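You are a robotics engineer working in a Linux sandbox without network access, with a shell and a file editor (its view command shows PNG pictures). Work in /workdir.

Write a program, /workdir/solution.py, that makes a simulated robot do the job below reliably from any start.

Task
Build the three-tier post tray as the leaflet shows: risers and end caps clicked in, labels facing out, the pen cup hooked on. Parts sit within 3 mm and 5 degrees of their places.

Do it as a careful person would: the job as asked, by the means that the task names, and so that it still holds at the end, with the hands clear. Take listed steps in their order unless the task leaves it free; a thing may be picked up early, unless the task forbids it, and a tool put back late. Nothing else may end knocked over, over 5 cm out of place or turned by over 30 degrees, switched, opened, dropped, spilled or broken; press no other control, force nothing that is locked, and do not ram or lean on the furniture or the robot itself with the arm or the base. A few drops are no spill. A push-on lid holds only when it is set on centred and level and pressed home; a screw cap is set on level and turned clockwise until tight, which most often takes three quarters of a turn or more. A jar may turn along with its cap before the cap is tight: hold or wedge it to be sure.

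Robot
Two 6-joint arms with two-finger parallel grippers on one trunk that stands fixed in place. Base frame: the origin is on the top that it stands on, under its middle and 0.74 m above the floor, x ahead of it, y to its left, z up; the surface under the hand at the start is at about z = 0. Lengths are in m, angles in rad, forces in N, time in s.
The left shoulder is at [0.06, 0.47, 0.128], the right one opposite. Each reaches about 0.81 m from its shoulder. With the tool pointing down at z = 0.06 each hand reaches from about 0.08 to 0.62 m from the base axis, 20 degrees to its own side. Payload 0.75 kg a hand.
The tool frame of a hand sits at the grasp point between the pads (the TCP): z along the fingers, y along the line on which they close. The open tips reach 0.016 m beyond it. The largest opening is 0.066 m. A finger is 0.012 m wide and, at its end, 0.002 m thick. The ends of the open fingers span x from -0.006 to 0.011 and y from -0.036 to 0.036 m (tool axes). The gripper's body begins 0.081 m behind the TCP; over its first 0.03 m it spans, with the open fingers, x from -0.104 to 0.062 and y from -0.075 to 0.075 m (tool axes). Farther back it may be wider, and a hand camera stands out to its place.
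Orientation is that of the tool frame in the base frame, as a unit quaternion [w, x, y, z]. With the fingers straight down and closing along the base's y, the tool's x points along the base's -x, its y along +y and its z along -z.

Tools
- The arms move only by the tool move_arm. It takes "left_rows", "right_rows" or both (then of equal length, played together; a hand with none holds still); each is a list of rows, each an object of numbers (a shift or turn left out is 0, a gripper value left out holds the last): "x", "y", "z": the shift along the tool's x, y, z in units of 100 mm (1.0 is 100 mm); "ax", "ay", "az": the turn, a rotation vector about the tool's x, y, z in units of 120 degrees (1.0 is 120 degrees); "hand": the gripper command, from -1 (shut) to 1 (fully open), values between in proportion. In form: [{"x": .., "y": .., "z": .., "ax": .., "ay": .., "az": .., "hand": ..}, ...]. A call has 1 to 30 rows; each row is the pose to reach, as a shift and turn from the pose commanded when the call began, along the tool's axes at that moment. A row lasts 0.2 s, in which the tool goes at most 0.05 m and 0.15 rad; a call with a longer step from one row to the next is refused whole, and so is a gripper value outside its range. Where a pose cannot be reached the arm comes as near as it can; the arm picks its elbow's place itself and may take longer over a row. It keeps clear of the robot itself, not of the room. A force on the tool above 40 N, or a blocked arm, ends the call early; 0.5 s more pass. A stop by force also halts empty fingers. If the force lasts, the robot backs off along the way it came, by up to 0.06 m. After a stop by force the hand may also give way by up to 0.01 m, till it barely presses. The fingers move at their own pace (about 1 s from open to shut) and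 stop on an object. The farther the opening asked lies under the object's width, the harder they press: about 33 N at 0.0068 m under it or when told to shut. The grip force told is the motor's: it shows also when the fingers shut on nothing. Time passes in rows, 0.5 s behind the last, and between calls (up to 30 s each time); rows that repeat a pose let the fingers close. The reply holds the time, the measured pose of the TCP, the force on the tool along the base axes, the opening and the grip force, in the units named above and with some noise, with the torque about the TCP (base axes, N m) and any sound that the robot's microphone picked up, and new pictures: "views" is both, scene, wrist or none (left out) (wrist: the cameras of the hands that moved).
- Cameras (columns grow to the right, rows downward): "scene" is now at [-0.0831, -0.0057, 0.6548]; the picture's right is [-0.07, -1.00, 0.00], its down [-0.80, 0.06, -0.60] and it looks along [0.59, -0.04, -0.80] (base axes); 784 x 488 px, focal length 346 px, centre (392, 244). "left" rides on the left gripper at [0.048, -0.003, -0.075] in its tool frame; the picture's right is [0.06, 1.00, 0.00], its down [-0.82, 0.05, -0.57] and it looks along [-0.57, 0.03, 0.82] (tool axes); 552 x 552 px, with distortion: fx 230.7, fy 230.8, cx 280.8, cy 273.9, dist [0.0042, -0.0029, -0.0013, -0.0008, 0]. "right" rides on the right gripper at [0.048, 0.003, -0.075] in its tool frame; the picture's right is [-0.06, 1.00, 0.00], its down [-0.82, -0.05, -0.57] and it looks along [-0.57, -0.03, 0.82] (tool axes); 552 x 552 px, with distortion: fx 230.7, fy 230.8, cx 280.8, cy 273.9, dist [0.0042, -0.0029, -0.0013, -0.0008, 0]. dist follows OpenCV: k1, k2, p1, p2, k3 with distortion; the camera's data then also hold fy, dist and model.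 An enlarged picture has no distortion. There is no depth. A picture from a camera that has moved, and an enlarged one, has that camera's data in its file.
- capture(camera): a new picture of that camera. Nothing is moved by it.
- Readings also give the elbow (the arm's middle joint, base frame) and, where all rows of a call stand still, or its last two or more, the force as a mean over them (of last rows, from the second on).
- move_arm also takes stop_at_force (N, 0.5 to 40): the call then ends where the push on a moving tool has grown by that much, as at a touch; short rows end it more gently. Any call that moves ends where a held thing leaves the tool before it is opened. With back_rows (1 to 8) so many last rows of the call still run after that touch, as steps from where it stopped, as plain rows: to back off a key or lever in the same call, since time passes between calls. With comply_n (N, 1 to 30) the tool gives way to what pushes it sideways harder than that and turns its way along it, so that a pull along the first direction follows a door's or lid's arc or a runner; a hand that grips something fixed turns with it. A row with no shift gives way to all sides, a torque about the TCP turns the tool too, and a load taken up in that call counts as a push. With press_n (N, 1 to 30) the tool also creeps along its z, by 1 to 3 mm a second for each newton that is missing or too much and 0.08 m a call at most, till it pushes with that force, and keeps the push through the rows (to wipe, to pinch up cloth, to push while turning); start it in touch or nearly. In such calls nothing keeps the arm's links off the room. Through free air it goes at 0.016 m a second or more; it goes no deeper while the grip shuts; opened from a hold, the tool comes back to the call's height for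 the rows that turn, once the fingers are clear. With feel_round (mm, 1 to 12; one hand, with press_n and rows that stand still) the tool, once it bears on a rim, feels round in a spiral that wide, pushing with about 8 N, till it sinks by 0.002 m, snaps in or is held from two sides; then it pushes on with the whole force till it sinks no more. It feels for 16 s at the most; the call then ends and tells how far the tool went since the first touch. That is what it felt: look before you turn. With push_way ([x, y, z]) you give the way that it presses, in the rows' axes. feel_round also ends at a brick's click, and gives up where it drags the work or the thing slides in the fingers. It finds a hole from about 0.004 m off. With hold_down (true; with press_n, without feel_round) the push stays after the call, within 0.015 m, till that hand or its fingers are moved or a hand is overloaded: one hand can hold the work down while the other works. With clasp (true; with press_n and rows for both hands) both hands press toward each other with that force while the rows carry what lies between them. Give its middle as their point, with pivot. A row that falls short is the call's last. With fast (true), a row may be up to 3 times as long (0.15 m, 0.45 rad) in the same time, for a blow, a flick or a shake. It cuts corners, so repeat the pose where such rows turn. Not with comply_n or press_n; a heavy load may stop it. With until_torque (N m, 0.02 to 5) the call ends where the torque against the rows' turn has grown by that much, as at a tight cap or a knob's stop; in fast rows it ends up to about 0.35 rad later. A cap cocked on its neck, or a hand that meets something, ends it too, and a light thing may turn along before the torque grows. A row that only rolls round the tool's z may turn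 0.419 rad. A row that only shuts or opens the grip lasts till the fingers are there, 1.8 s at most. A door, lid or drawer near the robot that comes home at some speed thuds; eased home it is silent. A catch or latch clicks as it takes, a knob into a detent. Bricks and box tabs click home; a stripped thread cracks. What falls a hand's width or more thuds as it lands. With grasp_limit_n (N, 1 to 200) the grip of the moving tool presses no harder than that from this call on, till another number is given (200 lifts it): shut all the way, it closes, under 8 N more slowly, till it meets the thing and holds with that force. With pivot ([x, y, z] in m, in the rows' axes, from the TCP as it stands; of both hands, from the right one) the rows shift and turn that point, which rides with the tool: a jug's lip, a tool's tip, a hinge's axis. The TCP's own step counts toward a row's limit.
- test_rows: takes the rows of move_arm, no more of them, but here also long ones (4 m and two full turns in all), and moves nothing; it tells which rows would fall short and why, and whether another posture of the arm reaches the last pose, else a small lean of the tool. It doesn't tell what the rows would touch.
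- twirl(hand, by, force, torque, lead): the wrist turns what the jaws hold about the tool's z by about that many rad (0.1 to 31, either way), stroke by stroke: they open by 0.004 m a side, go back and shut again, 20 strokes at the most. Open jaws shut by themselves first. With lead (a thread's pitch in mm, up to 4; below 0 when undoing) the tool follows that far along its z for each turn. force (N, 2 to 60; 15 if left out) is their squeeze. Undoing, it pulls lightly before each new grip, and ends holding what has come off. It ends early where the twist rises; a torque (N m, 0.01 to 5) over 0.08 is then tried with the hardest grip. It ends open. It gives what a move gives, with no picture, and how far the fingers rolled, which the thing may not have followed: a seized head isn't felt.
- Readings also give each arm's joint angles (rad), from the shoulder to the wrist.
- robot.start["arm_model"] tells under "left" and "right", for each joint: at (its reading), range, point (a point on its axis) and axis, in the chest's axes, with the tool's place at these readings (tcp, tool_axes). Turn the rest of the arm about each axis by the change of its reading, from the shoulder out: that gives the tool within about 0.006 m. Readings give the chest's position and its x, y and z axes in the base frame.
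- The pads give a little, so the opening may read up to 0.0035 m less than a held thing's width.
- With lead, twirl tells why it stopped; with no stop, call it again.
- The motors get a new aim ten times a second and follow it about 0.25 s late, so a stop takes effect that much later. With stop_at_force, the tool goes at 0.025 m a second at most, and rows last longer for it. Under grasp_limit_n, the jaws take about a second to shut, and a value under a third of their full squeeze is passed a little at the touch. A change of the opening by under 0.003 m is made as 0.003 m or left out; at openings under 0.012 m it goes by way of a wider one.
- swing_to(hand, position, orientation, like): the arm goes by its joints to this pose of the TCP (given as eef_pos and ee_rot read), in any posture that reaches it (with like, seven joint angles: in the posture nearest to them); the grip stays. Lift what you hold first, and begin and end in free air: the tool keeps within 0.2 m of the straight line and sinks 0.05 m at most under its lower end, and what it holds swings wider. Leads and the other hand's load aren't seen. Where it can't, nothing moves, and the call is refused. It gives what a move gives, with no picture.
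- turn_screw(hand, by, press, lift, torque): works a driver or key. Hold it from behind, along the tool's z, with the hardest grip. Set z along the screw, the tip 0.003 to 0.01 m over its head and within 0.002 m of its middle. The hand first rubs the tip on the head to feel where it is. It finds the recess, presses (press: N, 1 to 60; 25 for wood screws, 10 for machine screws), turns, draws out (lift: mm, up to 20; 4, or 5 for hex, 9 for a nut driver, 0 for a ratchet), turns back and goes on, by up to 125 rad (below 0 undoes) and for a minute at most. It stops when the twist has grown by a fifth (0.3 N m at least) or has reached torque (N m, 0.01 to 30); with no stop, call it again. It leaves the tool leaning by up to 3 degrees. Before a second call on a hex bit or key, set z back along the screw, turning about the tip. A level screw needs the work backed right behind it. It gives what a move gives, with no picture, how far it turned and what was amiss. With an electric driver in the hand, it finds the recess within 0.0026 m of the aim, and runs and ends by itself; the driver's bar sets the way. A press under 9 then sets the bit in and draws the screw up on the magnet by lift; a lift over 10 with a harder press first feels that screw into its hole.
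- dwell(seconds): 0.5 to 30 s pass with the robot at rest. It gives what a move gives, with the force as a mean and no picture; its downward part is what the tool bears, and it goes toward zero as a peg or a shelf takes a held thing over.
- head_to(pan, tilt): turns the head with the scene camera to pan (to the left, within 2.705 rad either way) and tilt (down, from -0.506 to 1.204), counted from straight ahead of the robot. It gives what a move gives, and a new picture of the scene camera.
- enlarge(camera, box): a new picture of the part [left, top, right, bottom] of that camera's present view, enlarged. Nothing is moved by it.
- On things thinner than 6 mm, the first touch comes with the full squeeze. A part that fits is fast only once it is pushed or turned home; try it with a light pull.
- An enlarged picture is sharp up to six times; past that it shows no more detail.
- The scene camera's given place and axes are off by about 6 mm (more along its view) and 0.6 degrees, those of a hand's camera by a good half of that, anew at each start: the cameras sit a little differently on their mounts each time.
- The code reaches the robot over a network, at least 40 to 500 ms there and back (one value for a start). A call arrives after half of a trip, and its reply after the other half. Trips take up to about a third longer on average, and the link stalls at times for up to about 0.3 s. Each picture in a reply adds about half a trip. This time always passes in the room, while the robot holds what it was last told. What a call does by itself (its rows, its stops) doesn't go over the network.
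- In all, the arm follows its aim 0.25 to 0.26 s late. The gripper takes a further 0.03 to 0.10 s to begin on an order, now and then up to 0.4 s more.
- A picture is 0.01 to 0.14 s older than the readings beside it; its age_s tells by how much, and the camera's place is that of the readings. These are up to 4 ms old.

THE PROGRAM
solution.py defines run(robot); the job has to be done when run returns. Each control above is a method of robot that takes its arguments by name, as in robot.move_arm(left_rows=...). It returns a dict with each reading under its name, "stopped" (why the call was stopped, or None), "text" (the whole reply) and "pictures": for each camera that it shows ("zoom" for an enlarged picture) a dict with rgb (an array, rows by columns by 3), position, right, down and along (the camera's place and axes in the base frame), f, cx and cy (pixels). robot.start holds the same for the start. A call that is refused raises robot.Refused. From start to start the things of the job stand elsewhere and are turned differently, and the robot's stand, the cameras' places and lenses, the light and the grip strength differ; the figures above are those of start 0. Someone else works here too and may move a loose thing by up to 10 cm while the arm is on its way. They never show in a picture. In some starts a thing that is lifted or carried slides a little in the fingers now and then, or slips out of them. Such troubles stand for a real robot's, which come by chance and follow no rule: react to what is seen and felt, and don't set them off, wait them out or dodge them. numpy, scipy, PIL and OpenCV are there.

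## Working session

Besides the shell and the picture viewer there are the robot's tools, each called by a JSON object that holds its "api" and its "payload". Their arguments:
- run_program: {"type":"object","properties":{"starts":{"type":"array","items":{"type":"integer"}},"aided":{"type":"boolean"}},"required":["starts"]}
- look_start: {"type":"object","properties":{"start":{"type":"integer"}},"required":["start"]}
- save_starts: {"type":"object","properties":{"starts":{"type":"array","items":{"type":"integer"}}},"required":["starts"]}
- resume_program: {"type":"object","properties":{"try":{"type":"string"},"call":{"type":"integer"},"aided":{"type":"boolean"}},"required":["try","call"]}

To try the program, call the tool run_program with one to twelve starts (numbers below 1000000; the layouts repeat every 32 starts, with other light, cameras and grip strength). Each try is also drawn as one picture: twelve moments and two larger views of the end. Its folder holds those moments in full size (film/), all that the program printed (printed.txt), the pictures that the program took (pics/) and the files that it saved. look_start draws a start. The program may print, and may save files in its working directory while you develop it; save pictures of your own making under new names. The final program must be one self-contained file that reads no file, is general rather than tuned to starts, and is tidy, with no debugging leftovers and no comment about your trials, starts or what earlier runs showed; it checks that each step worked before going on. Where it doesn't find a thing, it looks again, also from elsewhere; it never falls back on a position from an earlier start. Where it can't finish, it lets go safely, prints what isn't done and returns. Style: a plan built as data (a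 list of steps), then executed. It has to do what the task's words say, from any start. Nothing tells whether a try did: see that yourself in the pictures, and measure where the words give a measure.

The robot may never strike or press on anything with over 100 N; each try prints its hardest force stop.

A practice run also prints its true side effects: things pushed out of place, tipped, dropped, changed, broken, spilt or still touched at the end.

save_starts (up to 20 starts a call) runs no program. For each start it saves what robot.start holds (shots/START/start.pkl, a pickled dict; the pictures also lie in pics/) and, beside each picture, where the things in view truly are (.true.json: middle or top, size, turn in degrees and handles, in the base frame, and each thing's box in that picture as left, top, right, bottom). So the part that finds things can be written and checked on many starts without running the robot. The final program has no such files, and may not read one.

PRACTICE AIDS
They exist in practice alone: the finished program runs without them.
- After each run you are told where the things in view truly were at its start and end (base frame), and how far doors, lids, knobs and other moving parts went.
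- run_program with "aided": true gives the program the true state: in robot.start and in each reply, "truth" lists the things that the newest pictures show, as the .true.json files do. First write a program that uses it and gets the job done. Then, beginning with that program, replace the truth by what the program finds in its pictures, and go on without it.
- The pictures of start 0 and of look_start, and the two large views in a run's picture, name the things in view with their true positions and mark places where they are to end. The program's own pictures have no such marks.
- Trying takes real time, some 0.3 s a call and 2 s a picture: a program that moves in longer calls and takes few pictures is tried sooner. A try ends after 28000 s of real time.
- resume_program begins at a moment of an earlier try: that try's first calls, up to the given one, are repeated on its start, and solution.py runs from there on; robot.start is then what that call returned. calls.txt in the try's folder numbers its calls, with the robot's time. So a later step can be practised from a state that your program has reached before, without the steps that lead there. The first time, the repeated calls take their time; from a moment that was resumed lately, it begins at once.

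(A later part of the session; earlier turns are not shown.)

View /workdir/runs/005_start36/film.png

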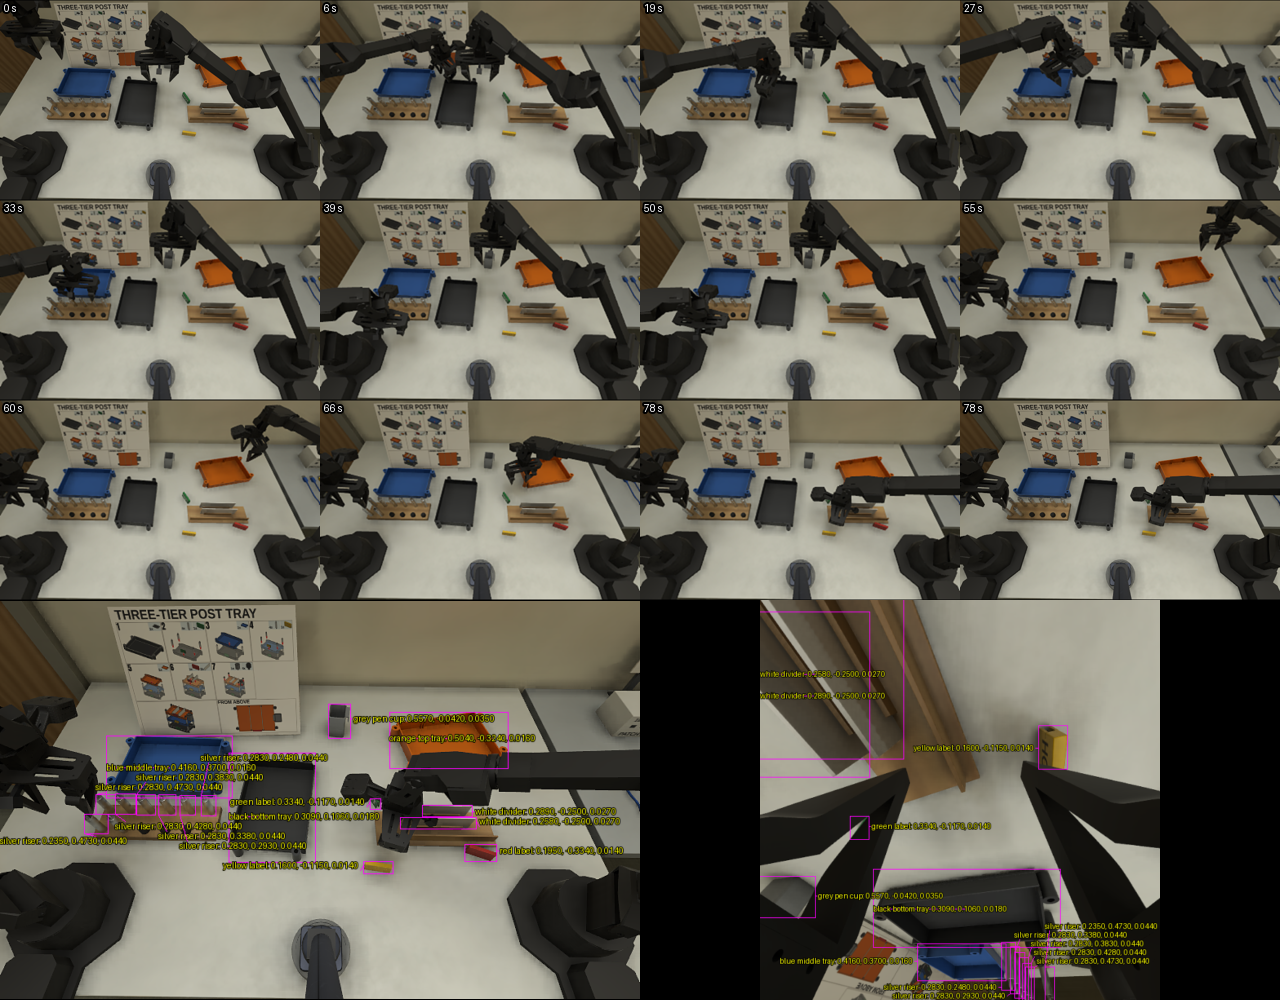

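```bash
cd /workdir; ls -la . dev runs; wc -l dev/*.py; cat dev/p1_geom.py
```

```text
.:
total 36
drwxr-xr-x  7 agent agent 4096 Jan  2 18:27 .
drwxr-xr-x 22 root  root  4096 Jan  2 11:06 ..
drwxr-xr-x  2 agent agent 4096 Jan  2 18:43 dev
drwxr-xr-x  2 agent agent 4096 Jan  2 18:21 pics
drwxr-xr-x  6 agent agent 4096 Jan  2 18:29 runs
drwxr-xr-x 34 agent agent 4096 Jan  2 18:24 shots
-rw-r--r--  1 agent agent 4314 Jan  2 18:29 solution.py
drwxr-xr-x  3 agent agent 4096 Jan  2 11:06 start0

dev:
total 128
drwxr-xr-x 2 agent agent  4096 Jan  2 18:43 .
drwxr-xr-x 7 agent agent  4096 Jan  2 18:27 ..
-rw-r--r-- 1 agent agent 14851 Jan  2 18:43 D.pkl
-rw-r--r-- 1 agent agent  2874 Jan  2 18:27 base0.py
-rw-r--r-- 1 agent agent  2451 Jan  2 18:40 fing.py
-rw-r--r-- 1 agent agent   248 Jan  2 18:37 finger.npy
-rw-r--r-- 1 agent agent  9402 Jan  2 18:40 hands.pkl
-rw-r--r-- 1 agent agent  1514 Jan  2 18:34 lib.py
-rw-r--r-- 1 agent agent   624 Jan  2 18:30 mont.py
-rw-r--r-- 1 agent agent   384 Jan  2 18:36 mounts.npy
-rw-r--r-- 1 agent agent  1676 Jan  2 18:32 p1_geom.py
-rw-r--r-- 1 agent agent  7031 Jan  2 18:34 p2_shapes.py
-rw-r--r-- 1 agent agent 13178 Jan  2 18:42 p4_vision.py
-rw-r--r-- 1 agent agent  3307 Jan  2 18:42 parts_cal.py
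-rw-r--r-- 1 agent agent  1582 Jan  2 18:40 t1.py
-rw-r--r-- 1 agent agent   740 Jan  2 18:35 t2.py
-rw-r--r-- 1 agent agent  2403 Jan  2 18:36 t3.py
-rw-r--r-- 1 agent agent  2714 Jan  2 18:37 t4.py
-rw-r--r-- 1 agent agent   860 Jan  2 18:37 t5.py
-rw-r--r-- 1 agent agent  1518 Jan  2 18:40 t6.py
-rw-r--r-- 1 agent agent  4223 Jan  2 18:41 t7.py
-rw-r--r-- 1 agent agent   430 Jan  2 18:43 t8.py

runs:
total 24
drwxr-xr-x 6 agent agent 4096 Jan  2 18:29 .
drwxr-xr-x 7 agent agent 4096 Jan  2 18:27 ..
drwxr-xr-x 4 agent agent 4096 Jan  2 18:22 002_start4
drwxr-xr-x 4 agent agent 4096 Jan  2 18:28 004_start4
drwxr-xr-x 4 agent agent 4096 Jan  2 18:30 005_start36
drwxr-xr-x 4 agent agent 4096 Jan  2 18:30 005_start4
   66 dev/base0.py
   41 dev/fing.py
   30 dev/lib.py
   13 dev/mont.py
   87 dev/p1_geom.py
  126 dev/p2_shapes.py
  258 dev/p4_vision.py
   67 dev/parts_cal.py
   28 dev/t1.py
   12 dev/t2.py
   39 dev/t3.py
   53 dev/t4.py
   18 dev/t5.py
   30 dev/t6.py
   67 dev/t7.py
    8 dev/t8.py
  943 total
import math

import cv2
import numpy as np
from scipy import ndimage
from scipy.spatial.transform import Rotation

MM = 0.001
DEG = math.pi / 180
UP = np.array([0.0, 0.0, 1.0])


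# ---------------------------------------------------------------- poses

def rot(vector):
    return cv2.Rodrigues(np.asarray(vector, float))[0]


def rotvec(matrix):
    return Rotation.from_matrix(matrix[:3, :3]).as_rotvec()


def pose(turn=None, place=(0, 0, 0)):
    result = np.eye(4)
    if turn is not None:
        result[:3, :3] = turn
    result[:3, 3] = place
    return result


def shift(x=0.0, y=0.0, z=0.0):
    return pose(None, (x, y, z))


def rx(angle):
    return pose(rot((angle, 0, 0)))


def ry(angle):
    return pose(rot((0, angle, 0)))


def rz(angle):
    return pose(rot((0, 0, angle)))


def inv(frame):
    back = frame[:3, :3].T
    return pose(back, -back @ frame[:3, 3])


def apply(frame, points):
    return np.asarray(points, float) @ frame[:3, :3].T + frame[:3, 3]


def twist(frame):
    return np.concatenate([frame[:3, 3], rotvec(frame)])


def untwist(vector):
    return pose(rot(vector[3:]), vector[:3])


def heading(frame):
    return math.atan2(frame[1, 0], frame[0, 0])


def lean(frame):
    return math.acos(np.clip(frame[2, 2], -1, 1))


def wrap(angle):
    return (angle + math.pi) % (2 * math.pi) - math.pi


def norm(vector):
    return float(np.linalg.norm(vector))


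def unit(vector):
    return np.asarray(vector, float) / max(norm(vector), 1e-12)


def blend(first, second, part):
    turn = rotvec(first[:3, :3].T @ second[:3, :3])
    return pose(first[:3, :3] @ rot(turn * part), first[:3, 3] + (second[:3, 3] - first[:3, 3]) * part)
```

```bash
cd /workdir; cat dev/p2_shapes.py dev/parts_cal.py
```

```text
# ---------------------------------------------------------------- shapes

TABLE_RGB = (190, 190, 180)
BLACK, BLUE, ORANGE = (62, 62, 60), (45, 85, 140), (180, 85, 20)
WOOD, STEEL, GREY, WHITE = (160, 120, 70), (140, 135, 120), (100, 102, 98), (200, 200, 190)
HOLE = (12, 12, 12)
LABEL_RGB = {"green": (40, 110, 45), "yellow": (190, 150, 30), "red": (165, 45, 40)}


class Shape:
    """Boxes and upright cones in a part's own frame, with their edges."""

    def __init__(self):
        self.boxes, self.cones = [], []

    def box(self, x, y, z, rgb, side=0.6, trim=0.0):
        """side: brightness of upright faces; trim: how far the upright corners are rounded."""
        self.boxes.append((*sorted(x), *sorted(y), *sorted(z), *rgb, side, trim))
        return self

    def cone(self, x, y, z, radii, rgb, side=0.6):
        self.cones.append((x, y, *z, *radii, *rgb, side))
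        return self

    def done(self):
        boxes = np.array(self.boxes, float).reshape(-1, 11)
        self.cones = np.array(self.cones, float).reshape(-1, 10)
        self.low, self.high = boxes[:, 0:6:2], boxes[:, 1:6:2]
        self.rgb = np.vstack([boxes[:, 6:9], self.cones[:, 6:9]])
        self.side = np.concatenate([boxes[:, 9], self.cones[:, 9]])
        lines = []
        for index, (low, high) in enumerate(zip(self.low, self.high)):
            trim = boxes[index, 10]
            for axis in range(2 if trim else 3):
                others = [k for k in range(3) if k != axis]
                for a in (low[others[0]], high[others[0]]):
                    for b in (low[others[1]], high[others[1]]):
                        ends = np.array([low + trim, high - trim])
                        ends[:, others] = a, b
                        lines.append((*ends.ravel(), index))
        self.lines = np.array(lines).reshape(-1, 7)
        reach = np.maximum(self.cones[:, 4], self.cones[:, 5])[:, None]
        self.solid_low = np.vstack([self.low, np.hstack([self.cones[:, :2] - reach, self.cones[:, 2:3]])])
        self.solid_high = np.vstack([self.high, np.hstack([self.cones[:, :2] + reach, self.cones[:, 3:4]])])
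        self.least, self.most = self.solid_low.min(0), self.solid_high.max(0)
        self.corners = np.array([[x, y, z] for x in (self.least[0], self.most[0])
                                 for y in (self.least[1], self.most[1]) for z in (self.least[2], self.most[2])])
        return self

    def edges(self, eye, gap):
        """Points, tangents and solid numbers on all edges and outlines as seen from eye, gap (rad) apart."""
        lines = [self.lines]
        points, tangents, owners = [], [], []
        for k, (x, y, z0, z1, r0, r1) in enumerate(self.cones[:, :6]):
            index = len(self.low) + k
            away = math.hypot(eye[0] - x, eye[1] - y)
            ratio = (r0 + (r1 - r0) * (eye[2] - z0) / (z1 - z0)) / max(away, 1e-6)
            if abs(ratio) < 1 and z1 - z0 > MM:
                for sign in (-1, 1):
                    angle = math.atan2(eye[1] - y, eye[0] - x) + sign * math.acos(ratio)
                    c, s = math.cos(angle), math.sin(angle)
                    lines.append([[x + r0 * c, y + r0 * s, z0, x + r1 * c, y + r1 * s, z1, index]])
            for z, radius in ((z0, r0), (z1, r1))[int(z1 - z0 < 0.2 * MM):]:
                count = int(np.clip(2 * math.pi * radius / (gap * math.hypot(away, eye[2] - z)), 6, 90))
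                angle = np.arange(count) * 2 * math.pi / count
                c, s = np.cos(angle), np.sin(angle)
                points.append(np.stack([x + radius * c, y + radius * s, z + 0 * c], 1))
                tangents.append(np.stack([-s, c, 0 * c], 1))
                owners.append(np.full(count, index))
        lines = np.vstack(lines)
        if len(lines):
            first, second = lines[:, :3] - eye, lines[:, 3:6] - eye
            near, far = np.linalg.norm(first, axis=1), np.linalg.norm(second, axis=1)
            span = np.arccos(np.clip((first * second).sum(1) / (near * far), -1, 1))
            counts = np.minimum(span / gap + 0.5, 150).astype(int)
            which = np.repeat(np.arange(len(lines)), counts)
            part = (np.arange(len(which)) - np.repeat(np.cumsum(counts) - counts, counts) + 0.5) / counts[which]
            part = part * near[which] / (part * near[which] + (1 - part) * far[which])
            run = (second - first)[which]
            points.append(lines[which, :3] + part[:, None] * run)
            tangents.append(run / np.linalg.norm(run, axis=1)[:, None])
            owners.append(lines[which, 6].astype(int))
        return np.vstack(points), np.vstack(tangents), np.concatenate(owners)

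    def cast(self, eye, rays):
        """Depth, solid number and surface normal of the first hit of each ray."""
        rays = np.where(np.abs(rays) < 1e-9, 1e-9, rays)
        count = len(rays)
        rows = np.arange(count)
        depth, owner, normal = np.full(count, np.inf), np.zeros(count, int), np.zeros((count, 3))
        if len(self.low):
            a, b = (self.low - eye) / rays[:, None], (self.high - eye) / rays[:, None]
            enter, leave = np.minimum(a, b), np.maximum(a, b)
            hit = np.maximum(np.maximum(enter[..., 0], enter[..., 1]), enter[..., 2])
            out = np.minimum(np.minimum(leave[..., 0], leave[..., 1]), leave[..., 2])
            hit[(hit > out) | (hit < 0)] = np.inf
            owner = hit.argmin(1)
            depth = hit[rows, owner]
            axis = enter[rows, owner].argmax(1)
            normal[rows, axis] = -np.sign(rays[rows, axis])
        if len(self.cones):
            x, y, z0, z1, r0, r1 = self.cones[:, :6].T
            dx, dy, dz = rays.T[:, :, None]
            ox, oy, slope = eye[0] - x, eye[1] - y, (r1 - r0) / (z1 - z0)
            radius = r0 + slope * (eye[2] - z0)
            a = dx * dx + dy * dy - (slope * dz) ** 2 + 1e-15
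            b = ox * dx + oy * dy - radius * slope * dz
            root = b * b - a * (ox * ox + oy * oy - radius * radius)
            wall = (-b - np.sqrt(np.maximum(root, 0))) / a
            height = eye[2] + wall * dz
            wall[(root < 0) | (height < z0) | (height > z1) | (wall < 0)] = np.inf
            lid = (np.where(dz < 0, z1, z0) - eye[2]) / dz
            lid[((ox + lid * dx) ** 2 + (oy + lid * dy) ** 2 > np.where(dz < 0, r1, r0) ** 2) | (lid < 0)] = np.inf
            best = np.minimum(wall, lid).argmin(1)
            wall, lid = wall[rows, best], lid[rows, best]
            at = np.nonzero(np.minimum(wall, lid) < depth)[0]
            best, flat = best[at], (lid < wall)[at]
            depth[at], owner[at] = np.minimum(wall, lid)[at], len(self.low) + best
            outward = eye[:2] + depth[at, None] * rays[at, :2] - self.cones[best, :2]
            outward /= np.linalg.norm(outward, axis=1)[:, None] + 1e-12
            faces = np.column_stack([outward, -slope[best]]) / np.hypot(1, slope[best])[:, None]
            faces[flat] = -np.sign(rays[at[flat], 2:]) * UP
            normal[at] = faces
        return depth, owner, normal

D=dict(z0=0,hx=111,hy=80,wall=3,floor=3,wh=30,fh=18,br=11,bx=121,by=62,bh=32,hr=4.2,foot=3,
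       gx=36.7,gg=2.2,gt=2,gd=7,gh=30,ghf=18,
       rr=8,rl=58,pr=3.7,pl=7,pt=3,ptr=1.5,
       rkx=129,rky=38,rkh=15,rko=0,row=24,pitch=45,
       cr=9,ch=12,cc=4,ctr=6.5,
       lx=27,ly=4,lh=28,ls=2.2,lsh=13,
       cx=22,cy=26,cz=70,cw=2.5,ccr=3,hkx=18,hky=30,hkt=2,hkd=18,hkz=69.5,hkw=2,
       dl=76,dt=1.5,dh=44,dp=15.5,dz=5,
       bx0=-58,bx1=28,bhy=130,bz=3,rlx=-45,rlt=1.5,rlh=26,rly=127,sy=60,sg=2,st=3,sh=17)
def tray_shape(rgb,guides=False,foot=False,D=D):
    d={k:v*MM for k,v in D.items()};g=type('o',(),d)
    s=Shape()
    s.box((-g.hx,g.hx),(-g.hy,g.hy),(g.z0,g.floor),np.array(rgb)*0.9,0.67)
    s.box((-g.hx,g.hx),(-g.hy,-g.hy+g.wall),(g.floor,g.fh),rgb)
    s.box((-g.hx,g.hx),(g.hy,g.hy-g.wall),(g.floor,g.wh),rgb)
    for a in (-1,1):
        s.box((a*g.hx,a*(g.hx-g.wall)),(-g.hy+g.wall,g.hy-g.wall),(g.floor,g.wh),rgb)
        for b in (-1,1):
            s.cone(a*g.bx,b*g.by,(-g.foot*foot,g.bh),(g.br,g.br),rgb)
            s.cone(a*g.bx,b*g.by,(g.bh,g.bh+2e-5),(g.hr,g.hr),HOLE)
            if guides:
                for c in (-1,1):
                    s.box((a*g.gx+c*g.gg,a*g.gx+c*(g.gg+g.gt)),(b*(g.hy-g.wall),b*(g.hy-g.wall-g.gd)),(g.floor,g.gh if b>0 else g.ghf),rgb)
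    return s.done()
def riser_shape(D=D):
    d={k:v*MM for k,v in D.items()};g=type('o',(),d)
    s=Shape()
    s.cone(0,0,(0,g.rl),(g.rr,g.rr),STEEL)
    s.cone(0,0,(g.rl,g.rl+g.pl),(g.pr,g.pr),STEEL)
    s.cone(0,0,(g.rl+g.pl,g.rl+g.pl+g.pt),(g.pr,g.ptr),STEEL)
    return s.done()
def cap_shape(D=D):
    d={k:v*MM for k,v in D.items()};g=type('o',(),d)
    s=Shape()
    s.cone(0,0,(0,g.ch),(g.cr,g.cr),(40,40,38))
    s.cone(0,0,(g.ch,g.ch+g.cc),(g.cr,g.ctr),(40,40,38))
    return s.done()
def rack_shape(D=D):
    d={k:v*MM for k,v in D.items()};g=type('o',(),d)
    return Shape().box((-g.rky+g.rko,g.rky+g.rko),(-g.rkx,g.rkx),(0,g.rkh),WOOD).done()
def label_shape(rgb,D=D):
    d={k:v*MM for k,v in D.items()};g=type('o',(),d)
    s=Shape().box((-g.lx,g.lx),(-g.ly,g.ly),(g.lsh,g.lh),rgb)
    for a in (-1,1): s.box((-g.lx,g.lx),(a*g.ls,a*g.ly),(0,g.lsh),rgb)
    return s.done()
def cup_shape(D=D):
    d={k:v*MM for k,v in D.items()};g=type('o',(),d)
    s=Shape()
    for a in (-1,1):
        s.box((a*g.cx,a*(g.cx-g.cw)),(-g.cy+.003,g.cy-.003),(0,g.cz),GREY,trim=1e-4)
        s.box((-g.cx+.003,g.cx-.003),(a*g.cy,a*(g.cy-g.cw)),(0,g.cz),GREY,trim=1e-4)
        for b in (-1,1): s.cone(a*(g.cx-g.ccr),b*(g.cy-g.ccr),(0,g.cz-1e-4),(g.ccr,g.ccr),GREY)
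    s.box((-g.cx+g.cw,g.cx-g.cw),(-g.cy+g.cw,g.cy-g.cw),(0,0.002),HOLE)
    s.box((-g.cx,-g.hky),(-g.hkx,g.hkx),(g.hkz-g.hkt,g.hkz),GREY)
    s.box((-g.hky+g.hkw,-g.hky),(-g.hkx,g.hkx),(g.hkz-g.hkd,g.hkz),GREY)
    return s.done()
def divider_shape(D=D):
    d={k:v*MM for k,v in D.items()};g=type('o',(),d)
    return Shape().box((-g.dt,g.dt),(-g.dl,g.dl),(0,g.dh),WHITE,0.55).done()
def stand_shape(D=D):
    d={k:v*MM for k,v in D.items()};g=type('o',(),d)
    s=Shape().box((g.bx0,g.bx1),(-g.bhy,g.bhy),(0,g.bz),WOOD)
    s.box((g.rlx-g.rlt,g.rlx+g.rlt),(-g.rly,g.rly),(g.bz,g.rlh),WOOD)
    for a in (-1,1):
        for b in (-1,1):
            s.box((a*g.dp+b*g.sg,a*g.dp+b*(g.sg+g.st)),(-g.sy,g.sy),(g.bz,g.sh),WOOD)
    return s.done()
```

```bash
cd /workdir; cat dev/p4_vision.py
```

```text
# ---------------------------------------------------------------- fitting shapes to pictures

class Frame:
    """A pose that rides on a parent frame (None: the table). With a shape, it is a thing that shows."""

    def __init__(self, name, local, parent=None, shape=None, shiny=False):
        self.name, self.local, self.parent, self.shape, self.shiny = name, local, parent, shape, shiny

    @property
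    def world(self):
        return self.local if self.parent is None else self.parent.world @ self.local

    def put(self, world, parent=None):
        self.parent = parent
        self.local = world if parent is None else inv(parent.world) @ world

    def rides(self, other):
        return self is other or (self.parent is not None and self.parent.rides(other))


class View:
    """An undistorted picture, the frame of its camera, and the pixels that the robot itself covers."""

    def __init__(self, picture, camera):
        self.camera, self.rgb = camera, np.ascontiguousarray(picture["rgb"])
        self.f = float(picture["f"])
        self.centre = np.array([picture["cx"] - 0.5, picture["cy"] - 0.5])
        self.size = np.array(self.rgb.shape[1::-1])
        if picture.get("dist") is not None:
            lens = np.array([[self.f, 0, self.centre[0]], [0, picture["fy"], self.centre[1]], [0, 0, 1]])
            plain = np.array([[self.f, 0, self.centre[0]], [0, self.f, self.centre[1]], [0, 0, 1]])
            maps = cv2.initUndistortRectifyMap(lens, np.array(picture["dist"], float), None, plain,
                                               tuple(self.size), cv2.CV_32FC1)
            self.rgb = cv2.remap(self.rgb, *maps, cv2.INTER_CUBIC, borderMode=cv2.BORDER_REPLICATE)
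        self.covered = np.zeros(self.rgb.shape[:2], np.uint8)
        self.blurred = {}

    def tones(self, blur):
        if blur not in self.blurred:
            self.blurred[blur] = cv2.GaussianBlur(self.rgb.astype(np.float32), (0, 0), blur)
        return self.blurred[blur]

    def pixels(self, points):
        local = apply(inv(self.camera.world), points)
        depth = local[..., 2:]
        return local[..., :2] / np.maximum(depth, 1e-4) * self.f + self.centre, depth[..., 0]

    def rays(self, pixels):
        flat = (np.asarray(pixels, float) - self.centre) / self.f
        return np.concatenate([flat, np.ones_like(flat[..., :1])], -1) @ self.camera.world[:3, :3].T

    def on_level(self, pixels, height):
        eye, rays = self.camera.world[:3, 3], self.rays(pixels)
        return eye + rays * ((height - eye[2]) / rays[..., 2:])

    def clear(self, pixels, margin=2):
        inside = ((pixels >= margin) & (pixels < self.size - 1 - margin)).all(-1)
        whole = np.clip(np.rint(pixels), 0, self.size - 1).astype(int)
        return inside & (self.covered[whole[..., 1], whole[..., 0]] == 0)

    def sample(self, image, pixels):
        pixels = np.asarray(pixels, np.float32)
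        grid = pixels.reshape(len(pixels), -1, 2)
        values = cv2.remap(image, grid[..., 0], grid[..., 1], cv2.INTER_LINEAR, borderMode=cv2.BORDER_REPLICATE)
        return values.reshape(pixels.shape[:-1] + image.shape[2:])

    def bounds(self, thing):
        pixels, depth = self.pixels(apply(thing.world, thing.shape.corners))
        if depth.max() < 0.01:
            return np.full(2, -2.0), np.full(2, -1.0)
        if depth.min() < 0.01:
            return np.zeros(2), self.size * 1.0
        return pixels.min(0), pixels.max(0)

    def shows(self, thing):
        low, high = self.bounds(thing)
        return bool((high > 0).all() and (low < self.size).all())

    def render(self, things, pixels):
        """Thing number (-1: none), solid number, depth and expected colour at these pixels."""
        eye, rays = self.camera.world[:3, 3], self.rays(pixels)
        count = len(pixels)
        which, solid, depth = np.full(count, -1), np.zeros(count, int), np.full(count, np.inf)
        colour = np.tile(np.array(TABLE_RGB, float), (count, 1))
        for number, thing in enumerate(things):
            low, high = self.bounds(thing)
            at = np.nonzero(((pixels >= low) & (pixels <= high)).all(1))[0]
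            if len(at):
                world = thing.world
                hit, owner, normal = thing.shape.cast(apply(inv(world), eye), rays[at] @ world[:3, :3])
                nearer = hit < depth[at]
                at, owner = at[nearer], owner[nearer]
                which[at], solid[at], depth[at] = number, owner, hit[nearer]
                side = thing.shape.side[owner]
                light = side + (1 - side) * np.clip(normal[nearer] @ world[2, :3], -0.3, 1)
                colour[at] = thing.shape.rgb[owner] * light[:, None]
        return which, solid, depth, colour


GAM=1.0
def tone(rgb):
    return np.sqrt(np.maximum(rgb, 0) + 8)


class Edges:
    """The edges that some things should show in a view, each with the colour steps found across it."""

    STEPS = 15

    def __init__(self, view, things, wanted, scale):
        self.view, self.things, self.scale = view, [t for t in things if view.shows(t)], scale
        self.count = 0
        camera = view.camera.world
        eye = camera[:3, 3]
        found = []
        for number, thing in enumerate(self.things):
            if thing in wanted:
                world = thing.world
                points, tangents, solids = thing.shape.edges(apply(inv(world), eye), (3.5 + 1.2 * scale) / view.f)
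                found.append((points, apply(world, points), tangents @ world[:3, :3].T, solids,
                              np.full(len(points), number)))
        if not found:
            return
        local, points, tangents, solids, owners = (np.concatenate(part) for part in zip(*found))
        pixels, depth = view.pixels(points)
        along = view.pixels(points + tangents * 1e-4)[0] - pixels
        along /= np.linalg.norm(along, axis=1)[:, None] + 1e-12
        across = along[:, ::-1] * (1, -1)
        probe = 0.2 + 0.7 * scale
        keep = np.nonzero((depth > 0.02) & view.clear(pixels + across * 2 * probe) &
                          view.clear(pixels - across * 2 * probe))[0]
        if not len(keep):
            return
        offsets = np.array([-0.1, 0.1, -probe, probe])[:, None, None]
        which, solid, hit, colour = view.render(self.things, (pixels[keep] + offsets * across[keep]).reshape(-1, 2))
        which, solid, hit = which.reshape(4, -1), solid.reshape(4, -1), hit.reshape(4, -1)
        colour = tone(colour).reshape(4, -1, 3)
        step = colour[3] - colour[2]
        contrast = np.linalg.norm(step, axis=1)
        shiny = np.array([t.shiny for t in self.things] + [False])[which[2:]].any(0)
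        mine = which == owners[keep]
        seen = (hit[:2] > depth[keep] * (1 - 2 / view.f) - 0.3 * MM).all(0)
        seen &= (mine[:2] & (solid[:2] == solids[keep])).any(0) & mine[2:].any(0)
        seen &= (((colour[1] - colour[0]) * step).sum(1) > 0.6 * contrast) & (contrast > 0.9)
        seen &= (mine[2:] | (hit[2:] > depth[keep] - 4 * MM)).all(0)
        keep = keep[seen]
        self.count = len(keep)
        if not self.count:
            return
        self.local, self.owners, self.solids = local[keep], owners[keep], solids[keep]
        self.pixels, self.across = pixels[keep], across[keep]
        self.outline = (which[0] != which[1])[seen]
        self.spots = np.arange(-self.STEPS, self.STEPS + 1) * scale * 0.4
        image = view.tones(round(0.3 + 0.45 * scale, 2))
        strip = self.pixels[:, None] + self.spots[:, None] * self.across[:, None]
        values = sum(view.sample(image, strip + k * (1 + 0.4 * scale) * along[keep][:, None]) for k in (-1, 0, 1)) / 3
        middle = values[:, self.STEPS - 5:self.STEPS + 6].mean(1, keepdims=True)
        values=(values/middle.clip(1))**GAM*middle/GAM
        slopes = np.zeros_like(values)
        slopes[:, 1:-1] = (values[:, 2:] - values[:, :-2]) / tone(middle)
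        way = (step / (contrast[:, None] + 1e-9))[seen]
        ahead = np.einsum("nsc,nc->ns", slopes, way)
        whole = np.linalg.norm(slopes, axis=2)
        answer = np.where(shiny[seen, None], whole * 0.6, ahead * np.clip(ahead / (whole + 1e-9), 0, 1) ** 2)
        left, middle, right = answer[:, :-2], answer[:, 1:-1], answer[:, 2:]
        peak = (middle > left) & (middle >= right) & view.clear(strip[:, 1:-1], 0)
        peak[:, [0, -1]] = False
        expected = np.where(shiny, 2.0, contrast)[seen, None]
        self.strength = np.where(peak, np.clip((middle - 0.25) / (0.4 * expected), 0, 1), 0)
        self.places = self.spots[1:-1] + 0.2 * scale * (left - right) / np.minimum(left - 2 * middle + right, -1e-9) * peak
        self.trust = np.clip(expected[:, 0] / 5, 0.25, 1) * np.where(self.outline, 1, 0.6)

    def points(self):
        worlds = np.array([t.world for t in self.things])[self.owners]
        return np.einsum("nij,nj->ni", worlds[:, :3, :3], self.local) + worlds[:, :3, 3]

    def match(self, spread):
        """How far each edge lies from the steps near it, and how well it is matched (0 to 1)."""
        points = self.points()
        pixels, depth = self.view.pixels(points)
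        gaps = self.places - ((pixels - self.pixels) * self.across).sum(1)[:, None]
        weights = self.strength * np.exp(-0.5 * (gaps / spread) ** 2)
        total = weights.sum(1)
        return points, pixels, depth, (weights * gaps).sum(1) / (total + 1e-9), weights.max(1)

    def equations(self, free, spread):
        points, pixels, depth, gap, quality = self.match(spread)
        slant = -((pixels - self.view.centre) * self.across).sum(1) / self.view.f
        push = np.column_stack([self.across, slant]) @ self.view.camera.world[:3, :3].T * (self.view.f / depth[:, None])
        rows = np.zeros((self.count, 6 * len(free)))
        for k, frame in enumerate(free):
            moves = np.array([t.rides(frame) for t in self.things], int)[self.owners] - self.view.camera.rides(frame)
            if moves.any():
                world = frame.world
                rows[:, 6 * k:6 * k + 3] = push @ world[:3, :3] * moves[:, None]
                rows[:, 6 * k + 3:6 * k + 6] = np.cross(points - world[:3, 3], push) @ world[:3, :3] * moves[:, None]
        weight = self.trust * quality / (quality + 0.15) * np.minimum(self.strength.max(1) * 2, 1) / (1.2 * self.scale) ** 2
        return (rows.T * weight) @ rows, rows.T @ (weight * gap)

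    def support(self, thing):
        """Weighted number of a thing's edge points that should show, and of those that do."""
        if not self.count or thing not in self.things:
            return 0.0, 0.0
        mine = self.owners == self.things.index(thing)
        quality = self.match(1.0 * self.scale)[4]
        return float(self.trust[mine].sum()), float((self.trust * quality)[mine].sum())


class Fit:
    """Moves the free frames until the edges of the wanted things lie on the steps in the pictures.

    free maps each frame to its doubt: six standard deviations along and about its own axes, 0 where it is fixed.
    """

    def __init__(self, views, things, wanted, free, scales=(4, 2, 1)):
        self.frames = list(free)
        doubt = np.concatenate([free[frame] for frame in self.frames])
        starts = [frame.local.copy() for frame in self.frames]
        loose = doubt > 0
        for scale in scales:
            self.edges = [e for e in (Edges(view, things, wanted, scale) for view in views) if e.count]
            for spread in (2.5, 1.8, 1.3, 1.0, 0.8, 0.8):
                drift = np.concatenate([twist(inv(s) @ f.local) for s, f in zip(starts, self.frames)])
                matrix = np.diag(1 / np.maximum(doubt, 1e-9) ** 2)
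                vector = -matrix @ drift
                for edges in self.edges:
                    part, pull = edges.equations(self.frames, spread * scale)
                    matrix, vector = matrix + part, vector + pull
                matrix = matrix[np.ix_(loose, loose)]
                change = np.zeros(len(doubt))
                change[loose] = np.linalg.solve(matrix, vector[loose])
                for frame, part in zip(self.frames, change.reshape(-1, 6)):
                    frame.local = frame.local @ untwist(part)
        self.covariance = np.zeros((len(doubt), len(doubt)))
        self.covariance[np.ix_(loose, loose)] = np.linalg.inv(matrix)
        self.surprise = float(((drift[loose] / doubt[loose]) ** 2).sum())

    def support(self, *things):
        """Number of edge points of these things that should show, and the share of them that does."""
        due, met = np.sum([(0, 0)] + [e.support(t) for e in self.edges for t in things], axis=0)
        return due, met / max(due, 1e-9)

    def doubt(self, frame):
        k = 6 * self.frames.index(frame)
        return np.sqrt(np.diag(self.covariance)[k:k + 6])


def doubt(place, height, tilt, turn):
    """Standard deviations in mm and degrees as a six-vector."""
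    return np.array([place * MM, place * MM, height * MM, tilt * DEG, tilt * DEG, turn * DEG])


def camera_pose(picture):
    axes = np.column_stack([picture["right"], picture["down"], picture["along"]])
    u, _, v = np.linalg.svd(axes)
    return pose(u @ v, picture["position"])
```

```bash
cd /workdir; cat dev/base0.py dev/fing.py dev/lib.py
```

```text
import numpy as np, json, math, pickle
from scipy.spatial.transform import Rotation as Rot
def rv(v): return Rot.from_rotvec(v).as_matrix()
def logR(R): return Rot.from_matrix(R).as_rotvec()
def Rx(a): return rv([a,0,0])
def Ry(a): return rv([0,a,0])
def Rz(a): return rv([0,0,a])
def pose(R=np.eye(3),p=(0,0,0)):
    T=np.eye(4);T[:3,:3]=R;T[:3,3]=p;return T
def inv(T): return pose(T[:3,:3].T,-T[:3,:3].T@T[:3,3])
def read(r,s):
    w,x,y,z=r[s+'_ee_rot']; return pose(Rot.from_quat([x,y,z,w]).as_matrix(),r[s+'_eef_pos'])
def down(p,az=0,tilt=0):
    return pose(Rz(az)@Ry(math.pi-tilt),p)
SG={'left':-1,'right':1}
def fk(s,q):
    g=SG[s]
    T=pose(Rz(g*q[0])@Ry(q[1]),(0.06,-g*0.47,0.1282))
    T=T@pose(Ry(q[2]),(0.0596,0,0.3))@pose(Rz(g*q[3])@Ry(q[4])@Rz(g*q[5]),(0,0,0.3))@pose(p=(0,0,0.1997))
    return T
def ik(s,T):
    g=SG[s]
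    w=T[:3,3]-0.1997*T[:3,2]-np.array((0.06,-g*0.47,0.1282))
    a=math.atan2(w[1],w[0]); r=math.hypot(w[0],w[1]); d=math.hypot(r,w[2])
    L1=math.hypot(0.0596,0.3);L2=0.3;o=math.atan2(0.0596,0.3)
    c=(d*d-L1*L1-L2*L2)/(2*L1*L2)
    if abs(c)>1: return None
    e=math.acos(c)
    q2=math.atan2(r,w[2])-math.atan2(L2*math.sin(e),L1+L2*c)-o
    q3=e+o
    M=(Rz(a)@Ry(q2+q3)).T@T[:3,:3]
    return np.array([g*a,q2,q3,g*math.atan2(M[1,2],M[0,2]),math.acos(np.clip(M[2,2],-1,1)),g*math.atan2(M[2,1],-M[2,0])])
def joints(r,s):
    q=r[s+'_joint angles'];return np.array(q[:2]+q[3:])
class B:
    def __init__(s,robot):
        s.r=robot;s.last=robot.start;s.cmd={h:read(robot.start,h) for h in SG};s.log=[];s.n=0
    def rec(s,r,tag):
        s.last=r;s.n+=1
        d={k:v for k,v in r.items() if k not in('pictures','arm_model')}
        d['cmd']={h:s.cmd[h].copy() for h in SG};d['tag']=tag;d['n']=s.n
        s.log.append(d);return r
    def save(s): pickle.dump(s.log,open('log.pkl','wb'))
    def rows(s,h,Ts,hand=None):
        o=[]
        for T in Ts:
            D=inv(s.cmd[h])@T;v=logR(D[:3,:3])/(2*math.pi/3)
            row=dict(x=D[0,3]*10,y=D[1,3]*10,z=D[2,3]*10,ax=v[0],ay=v[1],az=v[2])
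            row={k:float(x) for k,x in row.items()}
            if hand is not None: row['hand']=hand
            o.append(row)
        return o
    def play(s,h,Ts,hand=None,tag='',**kw):
        for i in range(0,len(Ts),30):
            k=dict(kw)
            if i+30<len(Ts): k.pop('views',None)
            r=s.r.move_arm(**{h+'_rows':s.rows(h,Ts[i:i+30],hand)},**k)
            s.cmd[h]=Ts[i:i+30][-1].copy()
            s.rec(r,tag)
        return r
    def line(s,A,Bb,step=0.04,rot=0.13):
        v=logR(A[:3,:3].T@Bb[:3,:3]);d=Bb[:3,3]-A[:3,3]
        n=max(1,math.ceil(max(np.linalg.norm(v)/rot,np.linalg.norm(d)/step)))
        return [pose(A[:3,:3]@rv(v*i/n),A[:3,3]+d*i/n) for i in range(1,n+1)]
    def go(s,h,T,hand=None,step=0.04,hold=1,**kw):
        return s.play(h,s.line(s.cmd[h],T,step)+[T]*hold,hand,**kw)
FINGER_LINES = np.array([[[-15.2, 3.45, -18.1], [-2.8, 0, 16.7]], [[-2.8, 0, 16.7], [5.2, 0, 16.7]],
                         [[5.95, 3.0, 19.1], [13.4, 16.5, -15.4]]]) * MM
FINGER_HULL = np.array([[5.2, 0, 16.7], [5.2, 2, 16.7], [-2.8, 0, 16.7], [-29, 6.5, -50], [-16, 6, -69], [24, 5, -44],
                        [26, 23, -43], [19, 26, -58], [17, 26, -69], [15, 18, -20]]) * MM
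def cover(view,hand,opening):
    for sg in (-1,1):
        px=view.pixels(apply(hand,FINGER_HULL*(1,sg,1)+(0,sg*opening/2,0)))[0]
        cv2.fillConvexPoly(view.covered,cv2.convexHull(np.rint(np.clip(px,-2e4,2e4)).astype(np.int32)),1)
    px=view.pixels(apply(hand,[[x,y,z] for x,z in ((-.02,-.069),(0,-.085)) for y in (-.2,.2)]))[0]
    cv2.fillConvexPoly(view.covered,cv2.convexHull(np.rint(np.clip(px,-2e4,2e4)).astype(np.int32)),1)
    k=2*int(1+1.5*view.f/230)+1
    view.covered=cv2.dilate(view.covered,np.ones((k,k),np.uint8))
def calibrate(view,opening):
    """camera.parent is the hand"""
    from scipy.optimize import least_squares
    cam=view.camera;M=cam.local.copy()
    P=[];T=[]
    for sg in (-1,1):
        for (a,b),n in zip(FINGER_LINES*(1,sg,1)+(0,sg*opening/2,0),(14,7,14)):
            P.append(a+np.linspace(.12,.88,n)[:,None]*(b-a));T.append(np.tile((b-a)*sg,(n,1)))
    P,T=np.vstack(P),np.vstack(T)
    def px(x,P=P):
        q=apply(inv(shift(*x[:3])@M@pose(rot(x[3:]))),P);return q[:,:2]/q[:,2:]*view.f+view.centre
    t=px(np.zeros(6),P+T*1e-3)-px(np.zeros(6));n=(t/np.linalg.norm(t,axis=1)[:,None])[:,::-1]*(1,-1)
    gray=view.tones(.7).mean(2);g=tone(gray)
    def resp(q,d): 
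        a,b=view.sample(g,q+n*d),view.sample(g,q-n*d)
        return np.clip(a-b,-1,3)
    x=np.zeros(6)
    for step,rng in ((2,6),(.7,3)):
        a=np.arange(-rng,rng+1)*step*MM
        C=x[:3]+np.stack(np.meshgrid(a,a,a),-1).reshape(-1,3)
        q=(P-M[:3,3]-C[:,None])@M[:3,:3];q=q[...,:2]/q[...,2:]*view.f+view.centre
        x[:3]=C[resp(q,step*2).sum(1).argmax()]
    for R in (3,2,1.5):
        s=np.arange(-R,R+.01,.1);q=px(x)
        r=view.sample(gray,q[:,None]+n[:,None]*(s[:,None]+.5))-view.sample(gray,q[:,None]+n[:,None]*(s[:,None]-.5))
        q=q+n*s[r.argmax(1)][:,None];w=np.clip(r.max(1)/15,0,1)
        sol=least_squares(lambda x:np.r_[np.arcsinh(((px(x)-q)*n).sum(1)*w/.3),x[:3]/.004,x[3:]/.005],x,x_scale=1e-3);x=sol.x
    cam.local=shift(*x[:3])@M@pose(rot(x[3:]))
    return x,np.mean((np.abs(((px(x)-q)*n).sum(1))<.6)*(w>.5))
"""dev helpers: load runs, draw overlays"""
import sys,os,json,glob,pickle
import numpy as np, cv2
from PIL import Image
np.set_printoptions(precision=2,suppress=True,linewidth=200)
def loadpic(f):
    p=json.load(open(f[:-4]+'.json'))
    p={k:(np.array(v) if isinstance(v,list) else v) for k,v in p.items()}
    p['rgb']=np.array(Image.open(f).convert('RGB'));p['file']=f
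    return p
def overlay(view,things,wanted=None,out=None,up=2,scale=1,crop=None):
    import __main__ as M
    E=M.Edges(view,things,wanted or things,scale)
    im=cv2.resize(view.rgb,None,fx=up,fy=up,interpolation=cv2.INTER_CUBIC)
    im=(255*(im/255.)**0.7).astype('u1')
    cov=cv2.resize(view.covered,None,fx=up,fy=up,interpolation=cv2.INTER_NEAREST)>0
    im[cov]=im[cov]//2+np.array([50,0,50],'u1')
    if E.count:
        q=E.match(scale)[4]
        for p,k in zip(E.pixels,q):
            cv2.circle(im,tuple(np.rint(((p+.5)*up-.5)*16).astype(int)),16,(0,255,0) if k>0.4 else (255,0,0),-1,cv2.LINE_AA,4)
    if crop: im=im[crop[1]*up:crop[3]*up,crop[0]*up:crop[2]*up]
    if out: Image.fromarray(im).save(out)
    return im
def grid(ims,out,cols=2,w=None):
    if w: ims=[cv2.resize(i,(w,int(i.shape[0]*w/i.shape[1])),interpolation=cv2.INTER_AREA) for i in ims]
    h=max(i.shape[0] for i in ims);w=max(i.shape[1] for i in ims)
    W=np.zeros((h*((len(ims)+cols-1)//cols),w*min(cols,len(ims)),3),'u1')
    for k,i in enumerate(ims): W[k//cols*h:k//cols*h+i.shape[0],k%cols*w:k%cols*w+i.shape[1]]=i
    Image.fromarray(W).save(out)
```

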